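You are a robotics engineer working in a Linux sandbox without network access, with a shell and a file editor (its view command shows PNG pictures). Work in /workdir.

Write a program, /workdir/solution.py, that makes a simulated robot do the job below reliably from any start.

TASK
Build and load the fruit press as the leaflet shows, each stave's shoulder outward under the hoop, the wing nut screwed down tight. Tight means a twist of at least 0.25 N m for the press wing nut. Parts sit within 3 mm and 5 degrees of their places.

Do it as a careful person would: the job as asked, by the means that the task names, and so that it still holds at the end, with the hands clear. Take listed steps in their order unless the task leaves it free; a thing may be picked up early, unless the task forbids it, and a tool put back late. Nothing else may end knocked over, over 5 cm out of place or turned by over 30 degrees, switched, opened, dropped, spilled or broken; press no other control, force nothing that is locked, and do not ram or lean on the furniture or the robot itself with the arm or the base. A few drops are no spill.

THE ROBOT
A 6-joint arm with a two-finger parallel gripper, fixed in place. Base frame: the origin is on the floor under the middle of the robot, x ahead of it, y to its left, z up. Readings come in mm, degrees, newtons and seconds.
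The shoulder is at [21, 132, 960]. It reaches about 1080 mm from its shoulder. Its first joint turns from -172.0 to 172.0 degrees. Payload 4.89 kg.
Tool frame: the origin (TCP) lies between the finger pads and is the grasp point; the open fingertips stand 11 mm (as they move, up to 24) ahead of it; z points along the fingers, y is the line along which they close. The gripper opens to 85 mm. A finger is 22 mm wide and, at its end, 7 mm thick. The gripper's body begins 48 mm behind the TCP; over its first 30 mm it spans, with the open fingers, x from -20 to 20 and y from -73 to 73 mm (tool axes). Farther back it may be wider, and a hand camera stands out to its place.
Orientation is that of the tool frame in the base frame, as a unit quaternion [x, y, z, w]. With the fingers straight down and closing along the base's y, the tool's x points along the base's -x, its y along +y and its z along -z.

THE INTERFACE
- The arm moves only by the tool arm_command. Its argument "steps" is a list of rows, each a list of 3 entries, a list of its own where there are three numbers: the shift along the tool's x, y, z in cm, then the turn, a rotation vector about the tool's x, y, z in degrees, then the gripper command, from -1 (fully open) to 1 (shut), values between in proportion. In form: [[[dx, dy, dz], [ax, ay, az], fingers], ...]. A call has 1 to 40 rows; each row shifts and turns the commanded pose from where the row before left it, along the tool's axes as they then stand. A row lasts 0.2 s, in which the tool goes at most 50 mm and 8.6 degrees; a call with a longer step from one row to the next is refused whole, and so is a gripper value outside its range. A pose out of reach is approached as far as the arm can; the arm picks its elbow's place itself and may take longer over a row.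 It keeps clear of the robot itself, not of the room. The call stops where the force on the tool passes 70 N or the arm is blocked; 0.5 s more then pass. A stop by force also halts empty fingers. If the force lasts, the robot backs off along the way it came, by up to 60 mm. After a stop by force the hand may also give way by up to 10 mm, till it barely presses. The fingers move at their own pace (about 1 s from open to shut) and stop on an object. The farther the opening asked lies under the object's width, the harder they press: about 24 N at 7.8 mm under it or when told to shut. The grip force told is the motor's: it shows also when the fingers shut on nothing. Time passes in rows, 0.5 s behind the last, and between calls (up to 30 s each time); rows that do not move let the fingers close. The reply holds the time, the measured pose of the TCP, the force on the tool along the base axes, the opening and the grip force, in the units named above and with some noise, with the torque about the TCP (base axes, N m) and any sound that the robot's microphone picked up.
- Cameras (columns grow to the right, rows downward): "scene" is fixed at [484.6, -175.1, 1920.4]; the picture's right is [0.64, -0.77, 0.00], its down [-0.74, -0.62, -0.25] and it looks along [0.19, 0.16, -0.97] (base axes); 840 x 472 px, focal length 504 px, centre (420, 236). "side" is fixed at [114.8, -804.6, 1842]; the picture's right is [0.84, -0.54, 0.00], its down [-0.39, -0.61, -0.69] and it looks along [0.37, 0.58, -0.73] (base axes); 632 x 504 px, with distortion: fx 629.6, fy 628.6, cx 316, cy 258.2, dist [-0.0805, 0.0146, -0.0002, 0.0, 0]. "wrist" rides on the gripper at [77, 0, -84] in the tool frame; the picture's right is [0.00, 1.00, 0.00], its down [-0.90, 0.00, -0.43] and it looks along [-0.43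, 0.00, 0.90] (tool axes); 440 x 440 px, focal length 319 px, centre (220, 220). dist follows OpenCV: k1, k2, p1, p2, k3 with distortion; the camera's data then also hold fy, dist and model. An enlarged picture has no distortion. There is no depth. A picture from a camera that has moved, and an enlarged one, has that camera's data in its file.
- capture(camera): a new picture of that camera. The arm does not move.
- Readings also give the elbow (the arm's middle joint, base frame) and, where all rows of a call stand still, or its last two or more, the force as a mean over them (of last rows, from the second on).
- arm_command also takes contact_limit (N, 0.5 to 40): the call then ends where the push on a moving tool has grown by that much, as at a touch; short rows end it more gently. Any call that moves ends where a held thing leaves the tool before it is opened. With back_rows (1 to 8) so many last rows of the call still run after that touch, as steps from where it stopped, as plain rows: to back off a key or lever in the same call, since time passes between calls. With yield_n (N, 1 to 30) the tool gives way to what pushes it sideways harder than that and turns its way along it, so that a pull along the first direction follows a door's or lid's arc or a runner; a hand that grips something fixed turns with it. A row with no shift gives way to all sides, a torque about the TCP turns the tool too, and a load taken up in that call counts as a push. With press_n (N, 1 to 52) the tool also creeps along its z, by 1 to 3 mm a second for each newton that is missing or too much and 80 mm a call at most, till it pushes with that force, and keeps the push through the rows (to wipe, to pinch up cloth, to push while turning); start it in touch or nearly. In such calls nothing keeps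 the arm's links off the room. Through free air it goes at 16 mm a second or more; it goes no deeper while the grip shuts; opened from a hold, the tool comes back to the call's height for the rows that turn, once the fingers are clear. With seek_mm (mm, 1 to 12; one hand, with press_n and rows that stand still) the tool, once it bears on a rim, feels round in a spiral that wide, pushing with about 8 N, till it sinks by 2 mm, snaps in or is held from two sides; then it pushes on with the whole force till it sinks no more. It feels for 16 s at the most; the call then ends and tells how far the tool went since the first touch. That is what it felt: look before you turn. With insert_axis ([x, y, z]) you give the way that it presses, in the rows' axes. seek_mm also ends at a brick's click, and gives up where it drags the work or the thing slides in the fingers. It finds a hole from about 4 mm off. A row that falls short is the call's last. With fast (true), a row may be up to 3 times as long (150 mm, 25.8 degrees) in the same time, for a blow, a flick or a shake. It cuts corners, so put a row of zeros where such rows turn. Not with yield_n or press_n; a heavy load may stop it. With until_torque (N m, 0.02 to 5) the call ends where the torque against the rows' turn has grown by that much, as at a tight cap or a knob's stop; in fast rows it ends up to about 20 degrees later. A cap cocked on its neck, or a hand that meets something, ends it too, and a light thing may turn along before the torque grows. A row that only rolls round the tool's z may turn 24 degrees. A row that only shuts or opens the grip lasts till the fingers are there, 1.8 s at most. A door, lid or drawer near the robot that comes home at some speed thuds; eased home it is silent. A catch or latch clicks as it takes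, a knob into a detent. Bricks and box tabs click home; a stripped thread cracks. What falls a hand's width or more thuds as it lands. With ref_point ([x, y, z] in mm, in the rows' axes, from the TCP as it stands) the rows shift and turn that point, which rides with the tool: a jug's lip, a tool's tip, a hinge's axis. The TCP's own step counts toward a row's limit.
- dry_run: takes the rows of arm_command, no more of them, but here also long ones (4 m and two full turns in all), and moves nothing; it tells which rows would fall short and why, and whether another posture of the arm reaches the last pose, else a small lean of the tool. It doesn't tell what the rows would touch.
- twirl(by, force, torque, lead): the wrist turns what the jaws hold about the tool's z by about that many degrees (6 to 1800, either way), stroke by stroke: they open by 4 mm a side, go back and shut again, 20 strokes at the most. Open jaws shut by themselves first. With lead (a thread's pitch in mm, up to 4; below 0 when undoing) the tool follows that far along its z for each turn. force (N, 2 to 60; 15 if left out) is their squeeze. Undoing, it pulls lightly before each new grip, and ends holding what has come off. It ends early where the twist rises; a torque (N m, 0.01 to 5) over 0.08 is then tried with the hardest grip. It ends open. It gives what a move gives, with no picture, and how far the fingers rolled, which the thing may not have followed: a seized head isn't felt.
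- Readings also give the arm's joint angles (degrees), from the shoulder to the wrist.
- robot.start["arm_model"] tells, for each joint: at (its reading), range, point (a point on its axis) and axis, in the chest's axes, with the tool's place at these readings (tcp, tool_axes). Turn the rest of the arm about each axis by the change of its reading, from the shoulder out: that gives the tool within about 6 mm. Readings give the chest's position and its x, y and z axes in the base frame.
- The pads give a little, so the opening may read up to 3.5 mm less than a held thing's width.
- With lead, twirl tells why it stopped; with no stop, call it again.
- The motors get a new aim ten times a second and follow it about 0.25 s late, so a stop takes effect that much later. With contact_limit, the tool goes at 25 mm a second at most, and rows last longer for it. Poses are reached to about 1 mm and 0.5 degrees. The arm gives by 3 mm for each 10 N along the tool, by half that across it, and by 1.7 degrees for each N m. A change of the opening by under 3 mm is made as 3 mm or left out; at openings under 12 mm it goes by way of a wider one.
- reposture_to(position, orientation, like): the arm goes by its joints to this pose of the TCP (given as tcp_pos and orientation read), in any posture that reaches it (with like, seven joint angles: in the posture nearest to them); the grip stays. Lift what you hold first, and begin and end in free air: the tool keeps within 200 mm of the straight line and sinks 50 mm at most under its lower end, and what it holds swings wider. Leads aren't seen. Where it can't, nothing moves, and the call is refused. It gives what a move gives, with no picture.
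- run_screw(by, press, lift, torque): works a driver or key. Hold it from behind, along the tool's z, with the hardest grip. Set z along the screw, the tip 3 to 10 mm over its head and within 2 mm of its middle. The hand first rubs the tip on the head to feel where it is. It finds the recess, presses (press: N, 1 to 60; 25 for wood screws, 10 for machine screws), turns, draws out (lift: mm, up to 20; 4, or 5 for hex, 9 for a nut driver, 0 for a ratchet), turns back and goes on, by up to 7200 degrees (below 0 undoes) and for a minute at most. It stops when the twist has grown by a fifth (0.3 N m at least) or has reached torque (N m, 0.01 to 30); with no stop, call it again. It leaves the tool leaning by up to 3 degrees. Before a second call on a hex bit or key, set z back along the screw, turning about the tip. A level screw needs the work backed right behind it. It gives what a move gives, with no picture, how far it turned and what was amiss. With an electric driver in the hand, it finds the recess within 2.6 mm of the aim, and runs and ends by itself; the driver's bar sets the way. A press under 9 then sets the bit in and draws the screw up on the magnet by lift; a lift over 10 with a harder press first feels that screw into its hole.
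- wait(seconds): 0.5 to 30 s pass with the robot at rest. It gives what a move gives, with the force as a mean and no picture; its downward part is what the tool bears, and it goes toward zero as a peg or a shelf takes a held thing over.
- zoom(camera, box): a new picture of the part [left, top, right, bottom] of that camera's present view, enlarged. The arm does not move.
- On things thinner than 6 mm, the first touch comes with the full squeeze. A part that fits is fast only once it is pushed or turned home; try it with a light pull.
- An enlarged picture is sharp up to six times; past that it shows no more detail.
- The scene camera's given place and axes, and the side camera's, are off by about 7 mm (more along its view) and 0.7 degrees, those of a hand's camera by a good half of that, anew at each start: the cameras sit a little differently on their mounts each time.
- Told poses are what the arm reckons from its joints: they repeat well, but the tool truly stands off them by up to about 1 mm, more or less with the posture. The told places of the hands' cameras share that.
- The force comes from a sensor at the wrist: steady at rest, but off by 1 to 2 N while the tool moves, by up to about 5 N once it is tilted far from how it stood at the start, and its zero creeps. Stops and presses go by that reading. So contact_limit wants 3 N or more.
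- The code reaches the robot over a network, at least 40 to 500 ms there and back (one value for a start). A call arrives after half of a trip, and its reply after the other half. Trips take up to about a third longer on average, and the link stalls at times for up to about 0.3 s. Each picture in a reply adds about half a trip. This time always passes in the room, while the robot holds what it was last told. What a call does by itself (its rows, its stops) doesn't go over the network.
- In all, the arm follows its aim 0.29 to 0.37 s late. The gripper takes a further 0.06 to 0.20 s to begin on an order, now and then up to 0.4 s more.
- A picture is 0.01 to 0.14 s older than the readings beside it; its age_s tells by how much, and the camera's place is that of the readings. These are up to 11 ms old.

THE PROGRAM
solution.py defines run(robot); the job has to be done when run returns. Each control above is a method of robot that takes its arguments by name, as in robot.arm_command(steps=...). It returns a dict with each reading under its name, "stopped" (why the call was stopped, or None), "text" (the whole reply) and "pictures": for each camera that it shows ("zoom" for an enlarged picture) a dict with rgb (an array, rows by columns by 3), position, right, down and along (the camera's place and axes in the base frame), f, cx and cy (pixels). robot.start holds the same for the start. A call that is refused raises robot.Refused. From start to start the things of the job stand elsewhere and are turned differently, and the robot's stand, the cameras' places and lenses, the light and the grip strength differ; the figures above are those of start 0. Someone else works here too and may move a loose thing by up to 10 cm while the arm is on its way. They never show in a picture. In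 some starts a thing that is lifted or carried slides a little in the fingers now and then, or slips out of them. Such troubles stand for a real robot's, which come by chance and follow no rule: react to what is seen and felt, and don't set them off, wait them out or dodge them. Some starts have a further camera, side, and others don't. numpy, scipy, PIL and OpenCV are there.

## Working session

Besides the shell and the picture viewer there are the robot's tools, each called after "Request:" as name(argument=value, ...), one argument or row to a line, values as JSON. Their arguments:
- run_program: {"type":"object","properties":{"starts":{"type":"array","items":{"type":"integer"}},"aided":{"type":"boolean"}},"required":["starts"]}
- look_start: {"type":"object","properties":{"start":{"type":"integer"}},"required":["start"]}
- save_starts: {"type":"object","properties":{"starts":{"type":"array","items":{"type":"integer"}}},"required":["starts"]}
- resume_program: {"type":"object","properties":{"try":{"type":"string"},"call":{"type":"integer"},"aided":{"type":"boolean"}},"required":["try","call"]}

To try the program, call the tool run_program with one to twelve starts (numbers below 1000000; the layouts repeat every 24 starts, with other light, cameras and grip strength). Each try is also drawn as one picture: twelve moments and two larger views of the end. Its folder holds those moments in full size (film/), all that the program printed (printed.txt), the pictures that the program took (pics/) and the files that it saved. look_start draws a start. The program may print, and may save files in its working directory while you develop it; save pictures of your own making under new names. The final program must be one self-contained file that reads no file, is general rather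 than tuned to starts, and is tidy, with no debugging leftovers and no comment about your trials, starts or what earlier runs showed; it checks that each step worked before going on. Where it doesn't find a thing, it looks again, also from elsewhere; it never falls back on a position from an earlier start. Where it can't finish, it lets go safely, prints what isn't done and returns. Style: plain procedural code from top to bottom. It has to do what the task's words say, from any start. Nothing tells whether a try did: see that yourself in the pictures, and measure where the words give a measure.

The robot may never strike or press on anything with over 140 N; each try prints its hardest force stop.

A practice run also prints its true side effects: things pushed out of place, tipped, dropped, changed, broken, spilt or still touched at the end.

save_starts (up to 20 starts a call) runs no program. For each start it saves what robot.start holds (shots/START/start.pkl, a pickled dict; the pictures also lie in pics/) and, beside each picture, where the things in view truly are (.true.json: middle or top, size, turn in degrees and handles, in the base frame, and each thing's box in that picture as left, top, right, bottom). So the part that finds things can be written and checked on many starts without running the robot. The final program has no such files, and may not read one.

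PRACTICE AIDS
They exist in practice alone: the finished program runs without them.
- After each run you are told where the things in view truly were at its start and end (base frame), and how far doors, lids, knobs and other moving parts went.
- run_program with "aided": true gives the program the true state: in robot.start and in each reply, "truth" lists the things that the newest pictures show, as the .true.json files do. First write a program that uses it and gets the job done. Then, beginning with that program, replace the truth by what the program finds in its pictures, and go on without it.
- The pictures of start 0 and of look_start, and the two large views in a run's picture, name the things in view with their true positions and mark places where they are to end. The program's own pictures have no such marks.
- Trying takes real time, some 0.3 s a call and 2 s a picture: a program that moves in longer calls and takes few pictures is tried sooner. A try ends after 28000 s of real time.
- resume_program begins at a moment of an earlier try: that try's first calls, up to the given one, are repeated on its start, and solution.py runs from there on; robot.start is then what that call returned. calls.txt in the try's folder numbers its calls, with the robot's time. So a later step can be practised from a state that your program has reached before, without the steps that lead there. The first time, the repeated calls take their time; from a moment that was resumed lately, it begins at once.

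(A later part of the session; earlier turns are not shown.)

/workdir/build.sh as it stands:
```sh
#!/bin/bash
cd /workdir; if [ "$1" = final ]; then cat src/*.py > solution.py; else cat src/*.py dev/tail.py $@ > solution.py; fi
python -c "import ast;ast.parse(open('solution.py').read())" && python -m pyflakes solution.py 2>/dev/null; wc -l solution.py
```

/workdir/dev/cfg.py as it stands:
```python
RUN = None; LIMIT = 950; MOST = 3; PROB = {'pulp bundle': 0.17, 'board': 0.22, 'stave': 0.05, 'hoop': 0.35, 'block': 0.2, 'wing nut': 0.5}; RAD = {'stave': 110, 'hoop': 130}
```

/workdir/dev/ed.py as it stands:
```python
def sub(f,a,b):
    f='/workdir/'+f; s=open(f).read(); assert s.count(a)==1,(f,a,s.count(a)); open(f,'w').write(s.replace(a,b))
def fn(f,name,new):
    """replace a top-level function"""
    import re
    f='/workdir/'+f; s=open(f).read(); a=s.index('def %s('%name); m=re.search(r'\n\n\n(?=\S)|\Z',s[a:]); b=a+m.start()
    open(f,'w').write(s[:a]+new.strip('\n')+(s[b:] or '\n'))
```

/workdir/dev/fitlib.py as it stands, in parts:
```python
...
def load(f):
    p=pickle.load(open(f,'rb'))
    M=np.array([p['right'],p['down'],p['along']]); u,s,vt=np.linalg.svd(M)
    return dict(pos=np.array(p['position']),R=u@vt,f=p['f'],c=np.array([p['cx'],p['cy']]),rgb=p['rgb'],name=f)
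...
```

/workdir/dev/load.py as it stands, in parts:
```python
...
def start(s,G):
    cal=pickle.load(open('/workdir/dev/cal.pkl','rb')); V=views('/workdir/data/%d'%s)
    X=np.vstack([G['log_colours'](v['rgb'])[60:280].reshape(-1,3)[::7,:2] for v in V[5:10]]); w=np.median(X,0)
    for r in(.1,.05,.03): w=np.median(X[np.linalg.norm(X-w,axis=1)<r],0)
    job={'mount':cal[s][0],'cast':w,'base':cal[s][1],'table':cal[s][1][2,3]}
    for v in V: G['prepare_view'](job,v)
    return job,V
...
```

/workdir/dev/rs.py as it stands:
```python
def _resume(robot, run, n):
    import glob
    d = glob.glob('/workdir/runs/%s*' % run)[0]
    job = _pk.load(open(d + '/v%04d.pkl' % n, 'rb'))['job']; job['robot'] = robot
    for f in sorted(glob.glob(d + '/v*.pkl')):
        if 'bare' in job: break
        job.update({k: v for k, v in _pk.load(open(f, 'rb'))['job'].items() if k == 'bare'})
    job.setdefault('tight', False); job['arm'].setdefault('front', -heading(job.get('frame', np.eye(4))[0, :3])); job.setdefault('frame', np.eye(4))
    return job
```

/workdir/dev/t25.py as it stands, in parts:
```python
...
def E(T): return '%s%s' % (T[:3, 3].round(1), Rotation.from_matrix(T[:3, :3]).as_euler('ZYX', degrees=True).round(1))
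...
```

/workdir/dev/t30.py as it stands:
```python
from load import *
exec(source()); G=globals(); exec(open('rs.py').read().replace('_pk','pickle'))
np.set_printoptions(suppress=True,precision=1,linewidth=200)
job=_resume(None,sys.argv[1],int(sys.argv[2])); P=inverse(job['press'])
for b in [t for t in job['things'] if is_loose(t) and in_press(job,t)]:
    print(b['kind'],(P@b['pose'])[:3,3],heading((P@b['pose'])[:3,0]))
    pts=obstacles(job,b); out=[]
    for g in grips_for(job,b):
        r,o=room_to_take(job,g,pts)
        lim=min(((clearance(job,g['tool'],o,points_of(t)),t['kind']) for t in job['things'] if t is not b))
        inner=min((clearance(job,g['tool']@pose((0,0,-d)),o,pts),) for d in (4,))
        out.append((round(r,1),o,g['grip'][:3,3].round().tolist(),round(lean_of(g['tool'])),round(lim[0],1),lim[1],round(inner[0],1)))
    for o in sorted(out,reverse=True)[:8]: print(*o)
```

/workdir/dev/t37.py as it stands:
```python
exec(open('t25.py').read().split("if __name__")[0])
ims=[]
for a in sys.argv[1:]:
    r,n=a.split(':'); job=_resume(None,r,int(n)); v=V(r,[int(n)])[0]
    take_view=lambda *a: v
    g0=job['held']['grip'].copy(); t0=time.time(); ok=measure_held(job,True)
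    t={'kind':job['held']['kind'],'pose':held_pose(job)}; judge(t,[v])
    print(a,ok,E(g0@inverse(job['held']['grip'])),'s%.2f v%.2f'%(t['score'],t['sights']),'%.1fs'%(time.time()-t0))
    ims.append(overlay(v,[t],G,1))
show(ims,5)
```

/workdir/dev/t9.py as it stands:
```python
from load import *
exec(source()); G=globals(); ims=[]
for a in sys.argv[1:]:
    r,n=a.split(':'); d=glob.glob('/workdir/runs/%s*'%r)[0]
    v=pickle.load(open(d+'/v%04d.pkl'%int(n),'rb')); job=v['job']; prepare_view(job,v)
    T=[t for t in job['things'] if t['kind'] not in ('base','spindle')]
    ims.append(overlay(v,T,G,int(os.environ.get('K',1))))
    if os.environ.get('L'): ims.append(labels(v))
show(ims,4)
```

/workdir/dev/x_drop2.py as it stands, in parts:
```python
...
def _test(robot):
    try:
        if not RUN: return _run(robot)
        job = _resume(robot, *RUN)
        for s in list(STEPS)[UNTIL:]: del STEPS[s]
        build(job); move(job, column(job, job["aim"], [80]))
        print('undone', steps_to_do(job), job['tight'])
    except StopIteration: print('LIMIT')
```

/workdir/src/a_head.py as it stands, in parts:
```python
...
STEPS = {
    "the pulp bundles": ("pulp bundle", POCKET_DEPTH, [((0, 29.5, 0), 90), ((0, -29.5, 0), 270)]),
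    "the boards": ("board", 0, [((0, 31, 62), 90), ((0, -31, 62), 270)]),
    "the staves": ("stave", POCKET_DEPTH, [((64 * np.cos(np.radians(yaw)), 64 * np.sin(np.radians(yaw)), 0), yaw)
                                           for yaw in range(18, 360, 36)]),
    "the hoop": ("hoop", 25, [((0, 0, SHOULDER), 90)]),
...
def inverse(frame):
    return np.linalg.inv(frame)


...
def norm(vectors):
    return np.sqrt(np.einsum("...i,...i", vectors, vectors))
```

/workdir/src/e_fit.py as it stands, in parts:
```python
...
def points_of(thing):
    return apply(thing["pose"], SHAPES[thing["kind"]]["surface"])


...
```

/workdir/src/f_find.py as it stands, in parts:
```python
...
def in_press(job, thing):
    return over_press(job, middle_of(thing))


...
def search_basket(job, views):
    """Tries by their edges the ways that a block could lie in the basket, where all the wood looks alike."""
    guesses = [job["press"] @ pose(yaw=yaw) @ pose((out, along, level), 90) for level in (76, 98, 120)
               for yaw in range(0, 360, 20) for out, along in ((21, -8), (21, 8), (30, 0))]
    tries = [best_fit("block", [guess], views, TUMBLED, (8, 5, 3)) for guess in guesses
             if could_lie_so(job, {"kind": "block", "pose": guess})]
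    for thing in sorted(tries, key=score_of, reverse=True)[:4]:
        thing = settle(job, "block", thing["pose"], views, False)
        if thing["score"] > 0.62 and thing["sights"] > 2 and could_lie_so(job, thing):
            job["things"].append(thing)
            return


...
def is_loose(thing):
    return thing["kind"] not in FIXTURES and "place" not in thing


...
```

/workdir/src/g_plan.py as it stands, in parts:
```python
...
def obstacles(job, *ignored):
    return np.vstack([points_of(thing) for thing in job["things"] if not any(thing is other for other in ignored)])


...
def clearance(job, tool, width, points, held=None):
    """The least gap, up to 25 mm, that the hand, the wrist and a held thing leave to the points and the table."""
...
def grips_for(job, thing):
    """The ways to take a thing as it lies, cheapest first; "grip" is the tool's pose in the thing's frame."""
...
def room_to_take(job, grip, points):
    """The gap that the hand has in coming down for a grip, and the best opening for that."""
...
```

```bash
cd /workdir; sed -i 's/thing\["score"\] > 0.62 and thing\["sights"\] > 2/thing["score"] > 0.6 and thing["sights"] > 2/' src/f_find.py; python - <<'E'
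import sys; sys.path.insert(0,'dev')
from ed import *
sub('dev/x_drop2.py','''        job = _resume(robot, *RUN)
        for s in list(STEPS)[UNTIL:]: del STEPS[s]
''','''        import glob
        pic = next(iter(robot.start['pictures'].values()))
        def off(r):
            v = _pk.load(open(glob.glob('/workdir/runs/%s*' % r[0])[0] + '/v%04d.pkl' % r[1], 'rb'))
            return norm((inverse(v['job']['frame']) @ v['told'])[:3, 3] - pic['position'])
        r = min(RUN, key=off); print(r, off(r))
        job = _resume(robot, *r[:2])
        for s in list(STEPS)[r[2]:]: del STEPS[s]
''')
E
./lr 053_start85 100 16 150; grep -n 'inspect ' runs/053_start81/log.txt | grep -E '#625' | cut -c1-100
```

```text
#114 I [564. 314.] bo94 st95 st96 st85 
#120 TAKE True board [564. 314. 740.4][-80. 0.2 0.] s0.94 grip [-0.7 24.9 25.8][-90. -15. -180.] w43 -> 0 w 43.6
#123 !! INJECT board [1. 76. 84.] w 0.0
#123 carry False 1.4s [635. -25. 893.]
#130 I [635. -25.] st81 bo95 st85 
#138 IP [] 
#142 I [624. 79.] bo94 st90 
#148 TAKE True board [623.5 78.5 740.4][-87. 0.1 0.] s0.95 grip [-0.7 -24.9 25.8][-90. 15. 180.] w43 -> 0 w 43.2
#149 SLIDE_OUT [-12. 0. 1.]
#161 CHECK False board [-0.2 4.3 -1.][4.9 0.5 0.1] s0.84 
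#169 IP ['board [-4.2 30.8 61.9][94.9 0. -0.] s0.75'] 
#169 make_way 2s board [655.2 -69.4 844.4][94.9 -0. -0.] s0.75 True
#175 TAKE False board [655.2 -69.4 844.4][94.9 -0. -0.] s0.75 grip [-2.1 31. 23.6][-90. 0. 180.] w40 -> [574.2 125. 740.4][135. 0. 0.] w 50.1
#183 IP ['board [-4. 30.9 61.9][95. 0. -0.] s0.76'] 
#183 make_way 2s board [655.4 -69.3 844.4][95. -0. -0.] s0.76 True
#189 TAKE False board [655.4 -69.3 844.4][95. -0. -0.] s0.76 grip [-2.1 31. 23.6][-90. 0. -180.] w40 -> [574.2 125. 740.4][135. 0. 0.] w 50.1
245:#625 t1685 inspect 1s [ 866. -385.] [623, 625] ho58 short []
```

```bash
cd /workdir; echo "RUN = [('053_start85', 163, 2), ('053_start81', 625, 4), ('053_start82', 529, 5), ('053_start83', 654, 5), ('053_start87', 443, 6)]; LIMIT = 260; MOST = 0; PROB = {}; RAD = {}" > dev/cfg.py; ./build.sh dev/x_drop2.py; cd dev; timeout 500 python mock.py 30 | tail -5
```

```text
2180 solution.py
30 [] 60s rows 2582 {'look': 25.0, 'go': 25.0, 'down': 7.8, 'leave': 0.4} [] 
    pu(118/200 r40 g2) pu(73/87 r41 g2) bo(114/200 r44 g2) bo(76/187 r55 g2) wi*ASIDE*(11/12 r15 g10) st(65/70 r30 g13) st(41/117 r37 g17) st(7/70 r28 g16) st(26/69 r23 g17) st(7/69 r47 g14) st(47/70 r24 g17) st(44/69 r41 g17) st(7/69 r42 g17) st(7/70 r37 g17) st(7/69 r48 g17) ho(119/200 r38 g12) bl(142/200 r38 g2) bl(151/200 r36 g2) bl(69/166 r37 g3) bl(109/200 r47 g3) wi(160/200 r36 g12)
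```

Request:
resume_program(
  try="053_start85",
  call=163,
  aided=true,
)

```text
start 85: the program ran to its end; ended at 1058 s after 261 calls; force stops 0; side effects: none; picture: runs/054_start85/film.png
truly, at the start (base frame, mm): oak stave middle [817.0, 291.0, 792.0], turned 15.0 degrees; oak stave middle [626.0, 423.0, 792.0], turned -109.0 degrees; oak stave middle [827.0, -102.0, 792.0], turned -122.0 degrees; oak stave middle [785.0, -2.0, 792.0], turned 117.0 degrees; oak stave middle [839.0, -14.0, 792.0], turned -173.0 degrees; oak stave middle [821.0, 68.0, 792.0], turned -172.0 degrees; oak stave middle [847.0, 214.0, 792.0], turned 115.0 degrees; oak stave middle [482.0, 296.0, 792.0], turned 8.0 degrees; oak stave middle [693.0, 359.0, 792.0], turned 74.0 degrees; oak stave middle [723.0, 26.0, 792.0], turned 69.0 degrees; pulp bundle middle [474.0, 180.0, 771.0], turned -174.0 degrees; half-moon board middle [590.0, 205.0, 747.0], turned -70.0 degrees; pulp bundle middle [588.0, 43.0, 771.0], turned -140.0 degrees; half-moon board middle [565.0, 314.0, 747.0], turned -80.0 degrees; press block middle [716.0, -261.0, 751.0], turned -90.0 degrees; press block middle [522.0, -445.0, 751.0], turned -98.0 degrees
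truly, at the end (base frame, mm): oak stave middle [817.0, 291.0, 792.0], turned 15.0 degrees; oak stave middle [626.0, 423.0, 792.0], turned -109.0 degrees; oak stave middle [827.0, -102.0, 792.0], turned -122.0 degrees; oak stave middle [785.0, -2.0, 792.0], turned 117.0 degrees; oak stave middle [839.0, -14.0, 792.0], turned -173.0 degrees; oak stave middle [821.0, 68.0, 792.0], turned -172.0 degrees; oak stave middle [847.0, 214.0, 792.0], turned 115.0 degrees; oak stave middle [482.0, 296.0, 792.0], turned 8.0 degrees; oak stave middle [693.0, 359.0, 792.0], turned 74.0 degrees; oak stave middle [723.0, 26.0, 792.0], turned 69.0 degrees; pulp bundle middle [660.0, -130.0, 813.0], turned -91.0 degrees; half-moon board middle [661.0, -132.0, 851.0], turned -90.0 degrees; pulp bundle middle [659.0, -70.0, 813.0], turned 91.0 degrees; half-moon board middle [656.0, -69.0, 851.0], turned 95.0 degrees; press block middle [716.0, -261.0, 751.0], turned -90.0 degrees; press block middle [522.0, -445.0, 751.0], turned -98.0 degrees
('053_start85', 163, 2) 0.3162277660169031
LIMIT
```

Request:
resume_program(
  try="053_start82",
  call=529,
  aided=true,
)

```text
start 82: the program ran to its end; ended at 2068 s after 262 calls; force stops 0; side effects: none; picture: runs/055_start82/film.png
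truly, at the start (base frame, mm): oak stave middle [846.0, 494.0, 792.0], turned 25.0 degrees; oak stave middle [893.0, 431.0, 792.0], turned -163.0 degrees; oak stave middle [801.0, 211.0, 792.0], turned -21.0 degrees; oak stave middle [792.0, 495.0, 792.0], turned 99.0 degrees; oak stave middle [769.0, 148.0, 792.0], turned -13.0 degrees; oak stave middle [770.0, 450.0, 792.0], turned -153.0 degrees; oak stave middle [789.0, 390.0, 792.0], turned 57.0 degrees; oak stave middle [789.0, 279.0, 792.0], turned 107.0 degrees; oak stave middle [1004.0, 394.0, 792.0], turned 157.0 degrees; oak stave middle [962.0, 296.0, 792.0], turned -178.0 degrees; pulp bundle middle [669.0, 28.0, 771.0], turned -2.0 degrees; half-moon board middle [701.0, 339.0, 747.0], turned 81.0 degrees; pulp bundle middle [713.0, 226.0, 771.0], turned 12.0 degrees; half-moon board middle [666.0, 464.0, 747.0], turned 120.0 degrees; press block middle [752.0, -179.0, 751.0], turned 99.0 degrees; press block middle [941.0, -93.0, 751.0], turned 177.0 degrees
truly, at the end (base frame, mm): oak stave middle [772.0, -52.0, 834.0], turned -126.0 degrees; oak stave middle [749.0, -20.0, 834.0], turned -161.0 degrees; oak stave middle [848.0, 52.0, 834.0], turned 54.0 degrees; oak stave middle [848.0, -51.0, 835.0], turned -54.0 degrees; oak stave middle [810.0, 64.0, 835.0], turned 90.0 degrees; oak stave middle [750.0, 20.0, 835.0], turned 162.0 degrees; oak stave middle [871.0, -20.0, 834.0], turned -18.0 degrees; oak stave middle [871.0, 20.0, 834.0], turned 18.0 degrees; oak stave middle [773.0, 52.0, 835.0], turned 126.0 degrees; oak stave middle [810.0, -64.0, 835.0], turned -90.0 degrees; pulp bundle middle [812.0, 30.0, 813.0], turned 89.0 degrees; half-moon board middle [812.0, 31.0, 851.0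], turned 90.0 degrees; pulp bundle middle [810.0, -29.0, 813.0], turned -91.0 degrees; half-moon board middle [810.0, -31.0, 851.0], turned -90.0 degrees; press block middle [730.0, -325.0, 751.0], turned 0.0 degrees; press block middle [941.0, -93.0, 751.0], turned 177.0 degrees
('053_start82', 529, 5) 0.2236067977500171
LIMIT
```

Request:
resume_program(
  try="053_start81",
  call=625,
  aided=true,
)

```text
start 81: the program ran to its end; ended at 2594 s after 262 calls; force stops 0; side effects: none; picture: runs/056_start81/film.png
truly, at the start (base frame, mm): oak stave middle [889.0, 62.0, 792.0], turned -167.0 degrees; oak stave middle [921.0, 443.0, 792.0], turned 165.0 degrees; oak stave middle [642.0, 364.0, 792.0], turned -138.0 degrees; oak stave middle [801.0, 57.0, 792.0], turned -98.0 degrees; oak stave middle [833.0, 432.0, 792.0], turned -79.0 degrees; oak stave middle [918.0, 155.0, 792.0], turned -52.0 degrees; oak stave middle [743.0, 87.0, 792.0], turned -52.0 degrees; oak stave middle [921.0, 300.0, 792.0], turned -136.0 degrees; oak stave middle [609.0, -69.0, 792.0], turned -94.0 degrees; oak stave middle [907.0, 19.0, 792.0], turned 71.0 degrees; pulp bundle middle [629.0, 89.0, 771.0], turned -7.0 degrees; half-moon board middle [647.0, 287.0, 747.0], turned -73.0 degrees; pulp bundle middle [621.0, 190.0, 771.0], turned -85.0 degrees; half-moon board middle [715.0, 445.0, 747.0], turned 99.0 degrees; press block middle [847.0, -200.0, 751.0], turned 120.0 degrees; press block middle [586.0, -203.0, 751.0], turned -113.0 degrees
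truly, at the end (base frame, mm): oak stave middle [723.0, 1.0, 834.0], turned 126.0 degrees; oak stave middle [823.0, -30.0, 835.0], turned 18.0 degrees; oak stave middle [798.0, 1.0, 834.0], turned 54.0 degrees; oak stave middle [818.0, -69.0, 835.0], turned -18.0 degrees; oak stave middle [723.0, -102.0, 835.0], turned -126.0 degrees; oak stave middle [760.0, 14.0, 834.0], turned 90.0 degrees; oak stave middle [760.0, -114.0, 834.0], turned -90.0 degrees; oak stave middle [796.0, -99.0, 835.0], turned -54.0 degrees; oak stave middle [703.0, -72.0, 836.0], turned -162.0 degrees; oak stave middle [697.0, -27.0, 836.0], turned 162.0 degrees; pulp bundle middle [761.0, -21.0, 813.0], turned 89.0 degrees; half-moon board middle [759.0, -20.0, 851.0], turned 90.0 degrees; pulp bundle middle [760.0, -81.0, 813.0], turned -91.0 degrees; half-moon board middle [760.0, -79.0, 851.0], turned -89.0 degrees; press block middle [847.0, -200.0, 751.0], turned 120.0 degrees; press block middle [586.0, -203.0, 751.0], turned -113.0 degrees
('053_start81', 625, 4) 0.10000000000002274
LIMIT
```

```bash
cd /workdir; ./lr 054 0 22 150; grep -E 'TOUCH' runs/054_start85/calls.log | head -8 | cut -c1-150; echo; ./lr 055 0 30 190
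```

```text
#8 IP ['board [-4.1 30.9 61.9][95.1 0. -0.] s0.75'] 
#8 make_way 2s board [655.3 -69.3 844.3][95.1 -0. -0.] s0.75 True
#14 TAKE False board [655.3 -69.3 844.3][95.1 -0. -0.] s0.75 grip [-2.1 31. 23.6][-90. 0. 180.] w40 -> [574.2 125. 740.4][135. 0. 0.] w 50.1
#22 IP ['board [-4. 30.7 61.9][95.1 0. -0.] s0.78'] 
#22 make_way 2s board [655.5 -69.5 844.4][95.1 -0. -0.] s0.78 True
#28 TAKE False board [655.5 -69.5 844.4][95.1 -0. -0.] s0.78 grip [-2.1 31. 23.6][-90. 0. -180.] w40 -> [574.2 125. 740.4][135. 0. 0.] w 50.1
#36 IP ['board [-4. 30.9 61.9][95. 0. -0.] s0.74'] 
#36 make_way 2s board [655.4 -69.3 844.3][95. -0. -0.] s0.74 True
#42 TAKE False board [655.4 -69.3 844.3][95. -0. -0.] s0.74 grip [-2.1 31. 23.6][-90. 0. 180.] w40 -> [574.2 125. 740.4][135. 0. 0.] w 50.1
#50 IP ['board [-4. 30.9 61.9][95. 0. -0.] s0.71'] 
#50 make_way 2s board [655.4 -69.3 844.3][95. -0. -0.] s0.71 True
#56 TAKE False board [655.4 -69.3 844.3][95. -0. -0.] s0.71 grip [-2.1 31. 23.6][-90. 0. -180.] w40 -> [574.2 125. 740.4][135. 0. 0.] w 50.1
#64 IP ['board [-4.2 31.1 61.9][95. 0. -0.] s0.70'] 
#64 make_way 2s board [655.2 -69.2 844.4][95. -0. -0.] s0.70 True
#70 TAKE False board [655.2 -69.2 844.4][95. -0. -0.] s0.70 grip [-2.1 31. 23.6][-90. 0. 180.] w40 -> [574.2 125. 740.4][135. 0. 0.] w 50.1
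#94 survey 10s  le69 ra82 st89 st91 st89 st85 st86 st93 st83 st89 st89 st90 bl92 bl92 bl93 bl86 wi85 ho69 bo80
#102 IP ['board [-4.1 30.9 61.9][95.1 0. -0.] s0.73'] 
#111 IP ['board [-3.9 30.9 61.9][95. 0. -0.] s0.76'] 
#111 make_way 2s board [655.5 -69.3 844.4][95. -0. -0.] s0.76 True
#117 TAKE False board [655.5 -69.3 844.4][95. -0. -0.] s0.76 grip [-2.1 31. 23.6][-90. 0. -180.] w40 -> [574.2 125. 740.4][135. 0. 0.] w 50.1
#125 IP ['board [-4.1 30.9 61.9][95. 0. -0.] s0.76'] 
#125 make_way 2s board [655.3 -69.3 844.4][95. -0. -0.] s0.76 True
#13 arm_ {'steps': 9, 'contact_limit': 5} t425.4 p[624.8, -74.2, 872.8] F[-0.3, -0.2, 0.5] T[0.0, -0.08, -0.01] w50.1/0.3 stopped in row 9: TOUCH 
#27 arm_ {'steps': 9, 'contact_limit': 5} t462.6 p[624.9, -74.3, 872.7] F[-0.8, 0.0, 0.0] T[0.01, -0.1, 0.0] w50.1/0.1 stopped in row 9: TOUCH 
#41 arm_ {'steps': 9, 'contact_limit': 5} t499.9 p[624.9, -73.9, 872.5] F[0.2, 0.0, 0.5] T[-0.03, 0.01, 0.01] w50.1/0.3 stopped in row 9: TOUCH 
#55 arm_ {'steps': 9, 'contact_limit': 5} t537.2 p[624.8, -73.8, 872.6] F[-0.4, 0.3, 0.3] T[-0.05, -0.03, 0.02] w50.1/0.2 stopped in row 9: TOUCH 
#69 arm_ {'steps': 9, 'contact_limit': 5} t574.2 p[624.4, -73.1, 872.6] F[-0.4, -0.1, 0.1] T[-0.01, -0.1, 0.01] w50.1/0.4 stopped in row 9: TOUCH 
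#116 arm_ {'steps': 8, 'contact_limit': 5} t681.4 p[624.8, -74.4, 872.4] F[-0.6, 0.3, 0.2] T[-0.05, -0.05, -0.01] w50.1/0.2 stopped in row 8: TOUCH 
#130 arm_ {'steps': 8, 'contact_limit': 5} t717.6 p[625.1, -73.7, 872.6] F[0.1, 0.3, 0.0] T[-0.03, -0.01, -0.01] w50.1/0.7 stopped in row 8: TOUCH 
#144 arm_ {'steps': 9, 'contact_limit': 5} t754.6 p[625.1, -73.8, 872.7] F[0.0, 0.5, 0.0] T[-0.09, -0.02, 0.02] w50.1/0.7 stopped in row 9: TOUCH 

#8 IP ['block [22. -13.6 75.9][68.6 0. 0.] s0.74'] 
#16 push_in None block [827.4 -11.9 858.1][68.6 -0. -0.] s0.74
#24 IP ['block [16.6 -11.4 75.9][68.8 0. 0.] s0.67'] 
#24 make_way 15s block [827.3 -11.7 858.1][68.8 -0. -0.] s0.67 False
#33 IP ['block [16.4 -11.5 76.][68.8 0. 0.] s0.68'] 
#33 make_way 16s block [827.1 -11.8 858.1][68.8 -0. -0.] s0.68 False
#42 IP ['block [16.4 -11.2 76.][68.8 0. 0.] s0.72'] 
#42 make_way 16s block [827.1 -11.5 858.1][68.8 -0. -0.] s0.72 False
#51 IP ['block [16.4 -11.4 76.][68.8 0. 0.] s0.72'] 
#51 make_way 17s block [827.1 -11.7 858.1][68.8 -0. -0.] s0.72 False
#60 IP ['block [16.5 -11.6 76.][68.7 0. 0.] s0.69'] 
#60 make_way 17s block [827.2 -11.9 858.1][68.7 -0. -0.] s0.69 False
#64 I [707. -468.] bl93 short ['block']
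#70 TAKE True block [706.6 -469.1 740.2][-75.5 0. 0.] s0.93 grip [25.4 0. 34.8][-180. -15. -180.] w22 -> 0 w 22.0
#72 carry False 1.0s [832. -26. 915.]
#76 carry False 0.7s [832. -26. 915.]
#80 carry False 0.7s [832. -26. 915.]
#89 put_aside block [835.3 -215.2 740.2][-0.1 0.2 -0.2] s0.50
#97 IP ['block [16.6 -11.4 76.][-111.1 -0. -0.] s0.69'] 
#97 CHECK False block [0.9 2.6 -1.2][-8.6 -0.3 -0.9] s0.78 
#106 IP ['block [-18.1 -0.9 76.][-98.6 -0. -0.] s0.69', 'block [16.5 -11.6 75.9][-111.2 -0. -0.] s0.71'] 
#115 IP ['block [-18.4 -0.6 76.][-98.6 -0. -0.] s0.61', 'block [16.6 -11.4 75.9][-111.4 -0. -0.] s0.64'] 
#115 make_way 5s block [792.3 -0.9 858.1][-98.6 0. -0.] s0.61 True
#115 make_way 21s block [792.3 -0.9 858.1][-98.6 0. -0.] s0.61 True
#122 TAKE True block [792.2 -0.9 858.1][-98.5 0. -0.] s0.61 grip [-29.4 0. 34.8][180. 15. 180.] w22 -> [730.7 -325.3 740.2][180. 0. 0.] w 22.0
#137 IP ['block [16.6 -11.5 76.][-111.6 -0. -0.] s0.62'] 
#137 make_way 8s block [827.2 -11.8 858.1][-111.6 -0. 0.] s0.62 True
#143 TAKE False block [827.2 -11.8 858.1][-111.6 -0. 0.] s0.62 grip [24. 0. 39.7][-180. 0. -180.] w22 -> [730.7 184.7 740.2][-90. 0. 0.] w 31.3
#151 IP ['block [16.6 -11.4 75.9][-111.2 -0. -0.] s0.69'] 
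#151 make_way 9s block [827.3 -11.7 858.1][-111.2 0. 0.] s0.69 True
```

```bash
cd /workdir; ./lr 056 0 45 230
```

```text
#4 I [866. -385.] ho56 
#10 TAKE True hoop [865.8 -384.8 740.1][24.6 -0. 0.2] s0.57 grip [-85. -0. 26.][-0. 0. 180.] w16 -> 0 w 15.8
#11 carry False 0.6s [752. -215. 973.]
#13 borne False ho 0.18 held
#14 carry False 0.9s [753. -172. 990.]
#16 borne False ho 0.19 held
#17 carry False 0.9s [756. -128. 996.]
#19 borne False ho 0.16 held
#20 carry False 0.9s [764. -78. 982.]
#22 borne False ho 0.08 held
#25 put_aside hoop [759.8 6.3 957.5][93.1 -0.3 -0.4] s0.50
#33 IP ['hoop [-0.2 56.9 175.4][93.1 -0.3 -0.4] s0.50'] 
#33 CHECK False stave [0.6 0.6 2.][-0.8 -1.1 0.1] s0.42 
#33 CHECK False stave [-0.1 -1.5 -1.7][0.3 0. -1.] s0.22 
#33 CHECK False stave [1.6 -0.8 5.6][-3.1 -1.9 -0.8] s0.38 
#33 CHECK False stave [0.5 1.5 -5.2][-0. -1.1 0.7] s0.33 
#42 IP ['stave [-59.7 -25.7 2.2][-163.1 -4.5 -0.] s0.76', 'stave [-59.8 23.7 1.5][159.4 3.6 0.9] s0.80', 'stave [37.7 -52.4 1.9][-54.2 -4. -0.5] s0.83', 'hoop [-0.2 56.9 175.4][93.1 -0.3 -0.4] s0.50'] short ['stave']
#51 IP ['stave [-62.8 -20.4 2.5][-162.8 -5.3 -3.7] s0.81', 'stave [-59.5 23.3 1.4][158.9 3.9 1.1] s0.80', 'stave [38.1 -52.6 1.5][-54.1 -4.1 -0.3] s0.83', 'hoop [-0.2 56.9 175.4][93.1 -0.3 -0.4] s0.50'] short ['stave']
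#60 IP ['stave [-62.2 -19.9 2.2][-163. -4.9 -3.9] s0.83', 'stave [-59.8 23.6 1.4][159.3 3.6 0.9] s0.80', 'stave [38.2 -52.3 1.4][-53.9 -4. -0.1] s0.84', 'hoop [-0.2 56.9 175.4][93.1 -0.3 -0.4] s0.50'] short ['stave']
#60 make_way 0s hoop [759.8 6.3 957.5][93.1 -0.3 -0.4] s0.50 True
#60 make_way 6s hoop [759.8 6.3 957.5][93.1 -0.3 -0.4] s0.50 True
#62 borne False ho 0.01 pre
#62 TAKE False hoop [759.8 6.3 957.5][93.1 -0.3 -0.4] s0.50 grip [-85. 0. 25.4][-0. 0. 180.] w16 -> [685.1 489.3 740.1][135. 0. 0.] w 37.4
#70 IP ['stave [-62.5 -20.1 2.6][-162.8 -5.2 -3.8] s0.84', 'stave [-59.5 24. 2.][159. 3.7 0.7] s0.78', 'stave [37.7 -52.2 1.5][-54. -3.8 -0.4] s0.84', 'hoop [-0.2 56.9 175.4][93.1 -0.3 -0.4] s0.50'] short ['stave']
#79 IP ['stave [-62.3 -19.9 2.4][-162.7 -4.9 -3.8] s0.85', 'stave [-59.7 23.9 1.5][159.1 3.7 0.9] s0.79', 'stave [37.5 -52.3 1.7][-54. -3.9 -0.6] s0.85', 'hoop [-0.2 56.9 175.4][93.1 -0.3 -0.4] s0.50'] short ['stave']
#79 make_way 0s hoop [759.8 6.3 957.5][93.1 -0.3 -0.4] s0.50 True
#79 make_way 7s hoop [759.8 6.3 957.5][93.1 -0.3 -0.4] s0.50 True
#85 TAKE False hoop [759.8 6.3 957.5][93.1 -0.3 -0.4] s0.50 grip [-85. 0. 25.4][-0. 0. 180.] w16 -> [685.1 489.3 740.1][135. 0. 0.] w 38.2
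#93 IP ['stave [-62.5 -20. 2.2][-162.9 -5.1 -3.8] s0.83', 'stave [-59.5 24. 1.6][158.8 3.8 0.7] s0.76', 'stave [38.4 -52.2 1.6][-54.4 -4.2 0.] s0.83', 'hoop [-0.2 56.9 175.4][93.1 -0.3 -0.4] s0.50'] short ['stave']
#102 IP ['stave [-62.3 -20.2 2.5][-162.8 -5. -3.7] s0.84', 'stave [-59.4 23.5 1.3][158.9 3.8 1.] s0.80', 'stave [38. -52.3 1.6][-54.1 -4.1 -0.3] s0.84', 'hoop [-0.2 56.9 175.4][93.1 -0.3 -0.4] s0.50'] short ['stave']
#102 make_way 0s hoop [759.8 6.3 957.5][93.1 -0.3 -0.4] s0.50 True
#102 make_way 7s hoop [759.8 6.3 957.5][93.1 -0.3 -0.4] s0.50 True
#108 TAKE False hoop [759.8 6.3 957.5][93.1 -0.3 -0.4] s0.50 grip [85. 0. 25.4][-180. 0. -180.] w16 -> [685.1 489.3 740.1][90. 0. 0.] w 38.2
#116 IP ['stave [-62.7 -20.2 2.1][-163. -5.1 -3.7] s0.84', 'stave [-59.6 24.1 1.6][159.2 3.7 0.7] s0.77', 'stave [37.9 -52.1 1.7][-54.3 -3.8 -0.2] s0.82', 'hoop [-0.2 56.9 175.4][93.1 -0.3 -0.4] s0.50'] short ['stave']
#125 IP ['stave [-61.9 -19.5 2.1][-162.7 -4.6 -4.] s0.84', 'stave [-60.3 24.2 1.8][159.5 3.1 0.9] s0.77', 'stave [37.9 -51.9 1.9][-54.1 -3.8 -0.3] s0.84', 'hoop [-0.2 56.9 175.4][93.1 -0.3 -0.4] s0.50'] short ['stave']
#125 make_way 0s hoop [759.8 6.3 957.5][93.1 -0.3 -0.4] s0.50 True
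#125 make_way 9s hoop [759.8 6.3 957.5][93.1 -0.3 -0.4] s0.50 True
#131 TAKE False hoop [759.8 6.3 957.5][93.1 -0.3 -0.4] s0.50 grip [-85. 0. 25.4][-0. 0. 180.] w16 -> [685.1 489.3 740.1][135. 0. 0.] w 38.2
#139 IP ['stave [-62.6 -20. 2.4][-163. -5.1 -3.8] s0.84', 'stave [-59.6 24.2 1.8][159.1 3.6 0.7] s0.77', 'stave [37.6 -52. 1.5][-53.9 -3.7 -0.3] s0.82', 'hoop [-0.2 56.9 175.4][93.1 -0.3 -0.4] s0.50'] short ['stave']
#148 IP ['stave [-62.5 -20.2 2.4][-162.9 -5.1 -3.8] s0.84', 'stave [-59.5 23.4 1.5][159. 3.8 1.] s0.78', 'stave [37.7 -52.5 1.5][-54.3 -4. -0.4] s0.84', 'hoop [-0.2 56.9 175.4][93.1 -0.3 -0.4] s0.50'] short ['stave']
#157 IP ['stave [-63. -20.5 2.3][-162.6 -5.4 -3.7] s0.84', 'stave [-59.7 23.4 1.5][159.3 3.7 1.1] s0.79', 'stave [37.8 -52.4 1.6][-54.4 -4. -0.3] s0.84', 'hoop [-0.2 56.9 175.4][93.1 -0.3 -0.4] s0.50'] short ['stave']
#157 make_way 0s hoop [759.8 6.3 957.5][93.1 -0.3 -0.4] s0.50 True
#157 make_way 9s hoop [759.8 6.3 957.5][93.1 -0.3 -0.4] s0.50 True
#163 TAKE False hoop [759.8 6.3 957.5][93.1 -0.3 -0.4] s0.50 grip [85. 0. 25.4][-180. 0. -180.] w16 -> [685.1 489.3 740.1][90. 0. 0.] w 38.2
#171 IP ['stave [-62.6 -20.1 2.3][-162.8 -5.1 -3.8] s0.84', 'stave [-59.9 24.3 1.8][159.4 3.4 0.7] s0.77', 'stave [37.6 -52.1 1.7][-54.5 -3.8 -0.3] s0.83', 'hoop [-0.2 56.9 175.4][93.1 -0.3 -0.4] s0.50'] short ['stave']
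```

```bash
cd /workdir; ./lr 055 150 14 190; grep -E 'TOUCH' runs/055_start82/calls.log | awk -F'[# ]' '$2>135' | head -6 | cut -c1-150; sed -n '11,26p' runs/056_start81/calls.log | cut -c1-150; cd dev; python t37.py 056:13 056:16 056:19 056:22 && cp ../m0.png ../m1.png; python t9.py 056:27 056:29 056:31 056:33; python -c "
import cv2,numpy as np
a,b=cv2.imread('/workdir/m1.png'),cv2.imread('/workdir/m0.png'); cv2.imwrite('/workdir/m0.png',np.vstack([a,b]))"
```

```text
#151 IP ['block [16.6 -11.4 75.9][-111.2 -0. -0.] s0.69'] 
#151 make_way 9s block [827.3 -11.7 858.1][-111.2 0. 0.] s0.69 True
#157 TAKE False block [827.3 -11.7 858.1][-111.2 0. 0.] s0.69 grip [24. 0. 39.7][180. 0. 180.] w22 -> [730.7 184.7 740.2][-90. 0. 0.] w 31.3
#165 IP ['block [16.5 -11.3 76.][-111.4 -0. -0.] s0.66'] 
#165 make_way 9s block [827.2 -11.6 858.1][-111.4 -0. 0.] s0.66 True
#171 TAKE False block [827.2 -11.6 858.1][-111.4 -0. 0.] s0.66 grip [24. 0. 39.7][-180. 0. -180.] w22 -> [730.7 184.7 740.2][-90. 0. 0.] w 31.7
#175 I [835. -215.] bl86 bl93 bl90 short ['block']
#181 TAKE True block [835.7 -214.8 740.2][0.1 -0. -0.4] s0.86 grip [25.4 0. 34.8][-180. -15. -180.] w22 -> 0 w 22.0
#186 lower False [0.2 -0.9 10.9]
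#190 lower False [0.2 -0.2 11.3]
#194 lower False [0. 0.3 10.9]
#198 lower False [0.4 -0.2 11.6]
#202 lower False [0.7 0. 11.5]
#206 lower False [-0.1 -0.2 10.8]
#142 arm_ {'steps': 9, 'contact_limit': 5} t1742.9 p[819.1, -33.9, 904.4] F[0.5, -0.1, 0.5] T[0.03, 0.09, 0.0] w31.3/0.0 stopped in row 9: TOUCH 
#156 arm_ {'steps': 8, 'contact_limit': 5} t1787.5 p[819.4, -33.3, 904.2] F[0.6, 0.2, 1.5] T[-0.07, 0.09, 0.0] w31.3/0.0 stopped in row 8: TOUCH 
#170 arm_ {'steps': 9, 'contact_limit': 5} t1833.1 p[819.2, -33.2, 904.3] F[0.6, 0.7, 0.7] T[-0.11, 0.07, -0.03] w31.7/0.0 stopped in row 9: TOUCH 
#186 arm_ {'steps': 19, 'contact_limit': 6.0} t1871.7 p[832.1, 25.2, 903.9] F[-0.9, 0.0, 3.8] T[-0.02, -0.05, 0.01] w22.0/21.9 stopped in row 8: TOUCH
#190 arm_ {'steps': 15, 'contact_limit': 6.0} t1875.8 p[832.1, 25.1, 904.3] F[-0.4, 0.5, 0.0] T[-0.07, -0.06, 0.02] w22.0/22.1 stopped in row 5: TOUCH
#194 arm_ {'steps': 16, 'contact_limit': 6.0} t1879.8 p[831.4, 27.0, 903.9] F[-0.1, 0.9, 1.1] T[-0.13, -0.07, 0.03] w22.0/21.6 stopped in row 5: TOUCH
#11 arm_ {'steps': 31, 'contact_limit': 12.0} t1729.2 p[751.6, -215.3, 973.2] F[2.2, 1.0, -1.5] T[-0.15, -0.47, -0.21] w17.3/21.9 stopped in row 27: T
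#12 arm_ {'steps': 3} t1730.8 p[751.0, -216.3, 987.8] F[2.6, 1.2, -2.9] T[-0.34, -0.29, -0.21] w17.3/21.6  
#13 zoom {'camera': 'wrist', 'box': [9, 0, 429, 420]} tNone pNone FNone TNone wNone/None  
#14 arm_ {'steps': 40, 'contact_limit': 12.0} t1737.4 p[752.7, -172.2, 989.8] F[2.8, 1.8, -0.9] T[-0.15, -0.55, -0.11] w18.0/21.5 stopped in row 7: TO
#15 arm_ {'steps': 3} t1739.0 p[751.0, -173.5, 1003.0] F[2.5, 1.2, -2.7] T[-0.22, -0.34, -0.08] w18.0/21.3  
#16 zoom {'camera': 'wrist', 'box': [9, 0, 429, 420]} tNone pNone FNone TNone wNone/None  
#17 arm_ {'steps': 40, 'contact_limit': 12.0} t1746.0 p[755.8, -128.5, 996.3] F[3.0, 1.1, 0.1] T[-0.2, -0.45, 0.04] w17.6/22.0 stopped in row 7: TOUCH
#18 arm_ {'steps': 3} t1747.6 p[755.5, -128.3, 1010.7] F[2.1, 1.6, -2.5] T[-0.25, -0.28, 0.0] w17.6/22.2  
#19 zoom {'camera': 'wrist', 'box': [9, 0, 429, 420]} tNone pNone FNone TNone wNone/None  
#20 arm_ {'steps': 40, 'contact_limit': 12.0} t1755.3 p[764.1, -78.0, 982.5] F[0.1, 2.6, 0.3] T[-0.03, 0.01, 0.05] w15.8/21.8 stopped in row 8: TOUCH 
#21 arm_ {'steps': 3} t1756.9 p[763.8, -79.4, 997.0] F[0.1, 1.6, -2.4] T[-0.14, 0.01, 0.03] w15.8/21.9  
#22 zoom {'camera': 'wrist', 'box': [9, 0, 429, 420]} tNone pNone FNone TNone wNone/None  
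#23 arm_ {'steps': 40, 'contact_limit': 4} t1761.1 p[764.2, -79.3, 982.9] F[0.4, 1.9, -1.0] T[-0.07, 0.04, 0.05] w15.8/21.9 stopped in row 5: TOUCH 
#24 arm_ {'steps': 2} t1762.7 p[764.1, -79.4, 982.9] F[0.6, 1.5, 0.6] T[-0.2, 0.07, 0.05] w22.3/0.0  
#25 arm_ {'steps': 8} t1765.2 p[763.4, -79.2, 1082.6] F[0.0, 0.9, 0.3] T[-0.12, -0.01, 0.02] w22.7/0.2  
#26 arm_ {'steps': 15} t1769.2 p[790.9, -28.2, 1013.0] F[0.8, 1.5, 0.8] T[-0.2, 0.1, 0.06] w85.3/0.2  
056:13 False [ 0. -0.  0.][0. 0. 0.] s0.15 v0.15 1.8s
056:16 False [-0.  0.  0.][0. 0. 0.] s0.15 v0.15 1.8s
056:19 False [-0.  0.  0.][-0.  0. -0.] s0.11 v0.15 1.8s
056:22 False [0. 0. 0.][-0.  0. -0.] s0.07 v0.15 1.8s
```

View /workdir/m0.png

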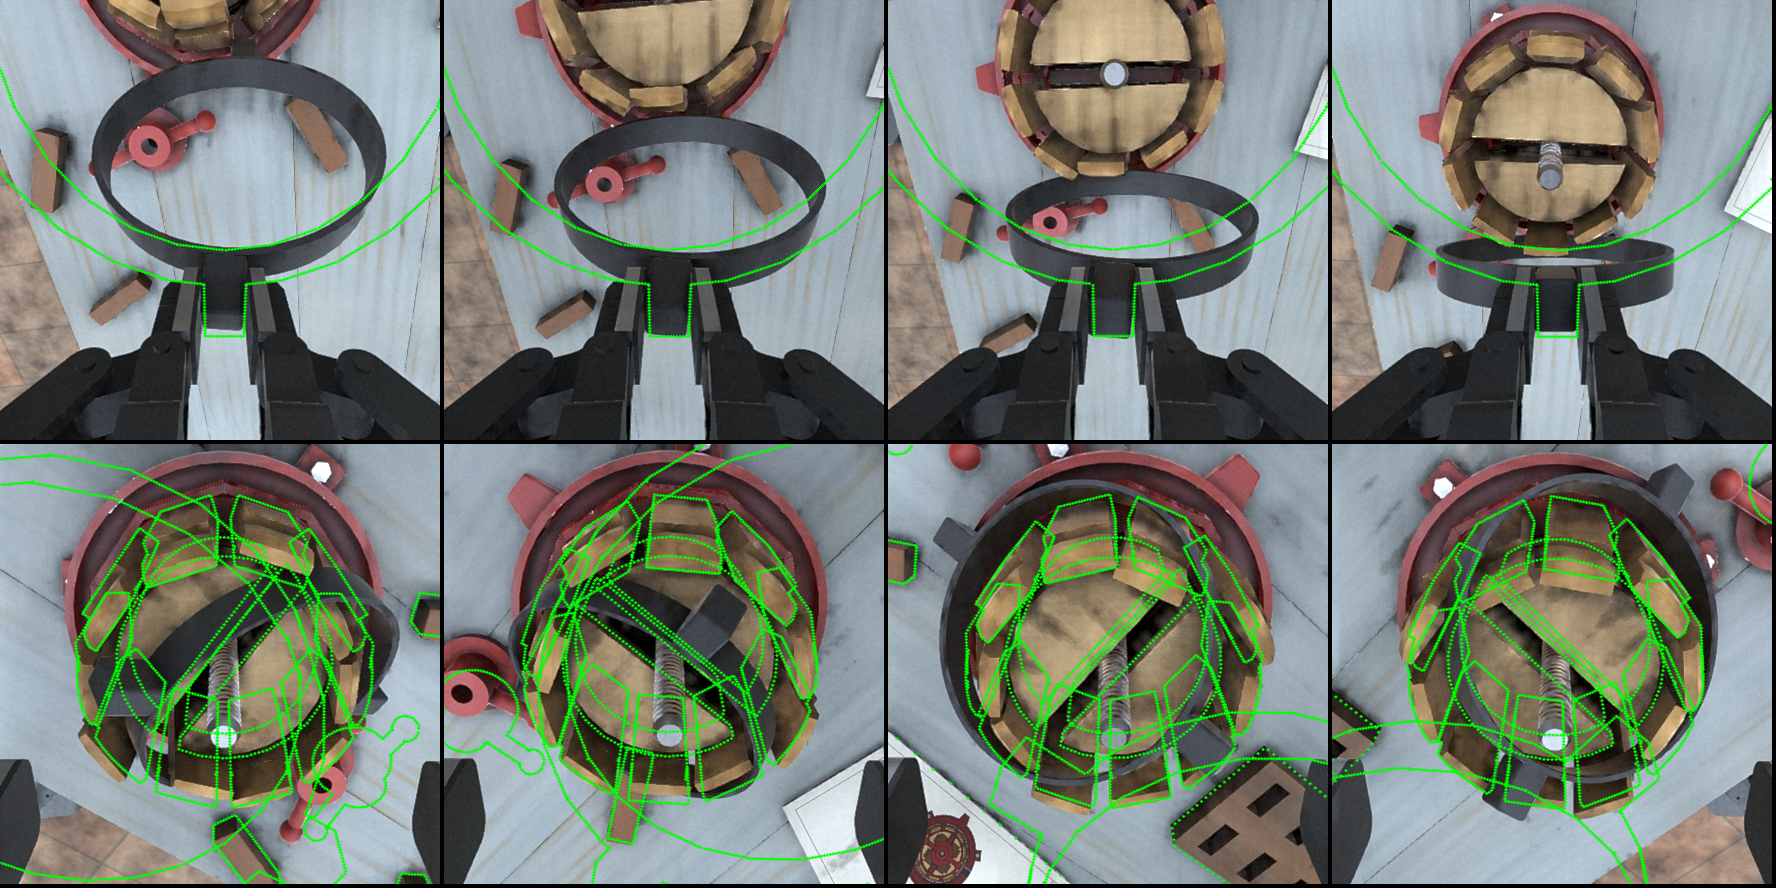

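```bash
cd /workdir; grep -E '^#143 ' runs/055_start82/log.txt | cut -c1-220; grep -E '^#(13[89]|14[0-3]) ' runs/055_start82/calls.log | cut -c1-140; cd dev; python t30.py 055 139; python t9.py 055:139 055:8 055:24 055:97
```

```text
#143 t1744 TAKE False block [827.2 -11.8 858.1][-111.6   -0.     0. ] s0.62 f0.97 v3.7 grip [24.   0.  39.7][-180.    0. -180.] w22 o31 c25.6 -> [730.7 184.7 740.2][-90.   0.   0.] w 31.3
#138 arm_ {'steps': 40} t1737.8 p[818.9, -34.0, 989.6] F[0.9, -0.1, 0.1] T[-0.01, 0.1, -0.01] w31.3/0.0  
#139 arm_ {'steps': 2} t1738.9 p[818.5, -34.1, 977.6] F[0.8, 0.0, 0.1] T[-0.02, 0.1, -0.03] w31.3/0.0  
#140 capt {'camera': 'wrist'} tNone pNone FNone TNone wNone/None  
#141 arm_ {'steps': 4} t1740.5 p[818.8, -32.8, 933.1] F[0.4, -0.5, 0.1] T[0.05, 0.04, 0.01] w31.3/0.2  
#142 arm_ {'steps': 9, 'contact_limit': 5} t1742.9 p[819.1, -33.9, 904.4] F[0.5, -0.1, 0.5] T[0.03, 0.09, 0.0] w31.3/0.0 stopped in row 9: T
#143 arm_ {'steps': 6} t1744.7 p[819.2, -33.9, 984.2] F[0.6, -0.5, -0.3] T[0.03, 0.1, -0.03] w31.3/0.0  Traceback (most recent call last):
  File "/workdir/dev/t30.py", line 4, in <module>
    job=_resume(None,sys.argv[1],int(sys.argv[2])); P=inverse(job['press'])
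  File "<string>", line 4, in _resume
FileNotFoundError: [Errno 2] No such file or directory: '/workdir/runs/055_start82/v0139.pkl'
Traceback (most recent call last):
  File "/workdir/dev/t9.py", line 5, in <module>
    v=pickle.load(open(d+'/v%04d.pkl'%int(n),'rb')); job=v['job']; prepare_view(job,v)
                  ~~~~^^^^^^^^^^^^^^^^^^^^^^^^^^^^
FileNotFoundError: [Errno 2] No such file or directory: '/workdir/runs/055_start82/v0139.pkl'
```

```bash
cd /workdir/dev; cat > t39.py <<'E'
exec(open('t25.py').read().split("if __name__")[0])
job=_resume(None,'055',140); P=inverse(job['press'])
b=[t for t in job['things'] if is_loose(t) and in_press(job,t)][0]; print(E(P@b['pose']))
g=[g for g in grips_for(job,b) if norm(g['grip'][:3,3]-(24,0,39.7))<1]
for x in g:
    print(E(P@x['tool']), room_to_take(job,x,obstacles(job,b)))
    for o in (26,28,31):
        print(o,sorted((round(float(clearance(job,x['tool'],o,points_of(t))),1),t['kind'],t.get('place')) for t in job['things'] if t is not b)[:3])
E
python t39.py; python t9.py 055:140 055:8 055:24 055:97
```

```text
[ 16.6 -11.5  76. ][-111.6   -0.    -0. ]
[  7.7 -33.8 115.7][  68.4    0.  -180. ] (np.float64(1.082819023538562), np.float64(31.0))
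26 [(0.7, 'stave', ('the staves', 8)), (2.2, 'spindle', None), (8.3, 'stave', ('the staves', 7))]
28 [(0.8, 'stave', ('the staves', 8)), (2.2, 'spindle', None), (8.3, 'stave', ('the staves', 7))]
31 [(1.1, 'stave', ('the staves', 8)), (2.2, 'spindle', None), (8.3, 'stave', ('the staves', 7))]
[  7.7 -33.8 115.7][-111.6   -0.   180. ] (np.float64(1.0828190235386757), np.float64(31.0))
26 [(0.7, 'stave', ('the staves', 8)), (2.2, 'spindle', None), (8.3, 'stave', ('the staves', 7))]
28 [(0.8, 'stave', ('the staves', 8)), (2.2, 'spindle', None), (8.3, 'stave', ('the staves', 7))]
31 [(1.1, 'stave', ('the staves', 8)), (2.2, 'spindle', None), (8.3, 'stave', ('the staves', 7))]
[  7.6 -34.2 115.3][  68.4  -15.  -180. ] (np.float64(0.0), np.float64(44.0))
26 [(0.0, 'stave', ('the staves', 8)), (5.3, 'spindle', None), (10.3, 'hoop', ('the hoop', 0))]
28 [(0.0, 'stave', ('the staves', 8)), (5.3, 'spindle', None), (9.6, 'hoop', ('the hoop', 0))]
31 [(0.0, 'stave', ('the staves', 8)), (5.4, 'spindle', None), (8.6, 'hoop', ('the hoop', 0))]
[  7.6 -34.2 115.3][-111.6   15.   180. ] (np.float64(0.0), np.float64(44.0))
26 [(0.0, 'stave', ('the staves', 8)), (5.3, 'spindle', None), (10.3, 'hoop', ('the hoop', 0))]
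28 [(0.0, 'stave', ('the staves', 8)), (5.3, 'spindle', None), (9.6, 'hoop', ('the hoop', 0))]
31 [(0.0, 'stave', ('the staves', 8)), (5.4, 'spindle', None), (8.6, 'hoop', ('the hoop', 0))]
[  7.9 -33.4 115.3][  68.4   15.  -180. ] (np.float64(0.0), np.float64(44.0))
26 [(0.0, 'spindle', None), (0.8, 'stave', ('the staves', 8)), (2.9, 'stave', ('the staves', 7))]
28 [(0.0, 'spindle', None), (0.0, 'stave', ('the staves', 8)), (2.9, 'stave', ('the staves', 7))]
31 [(0.0, 'spindle', None), (0.0, 'stave', ('the staves', 8)), (3.0, 'stave', ('the staves', 7))]
[  7.9 -33.4 115.3][-111.6  -15.   180. ] (np.float64(0.0), np.float64(44.0))
26 [(0.0, 'spindle', None), (0.8, 'stave', ('the staves', 8)), (2.9, 'stave', ('the staves', 7))]
28 [(0.0, 'spindle', None), (0.0, 'stave', ('the staves', 8)), (2.9, 'stave', ('the staves', 7))]
31 [(0.0, 'spindle', None), (0.0, 'stave', ('the staves', 8)), (3.0, 'stave', ('the staves', 7))]
```

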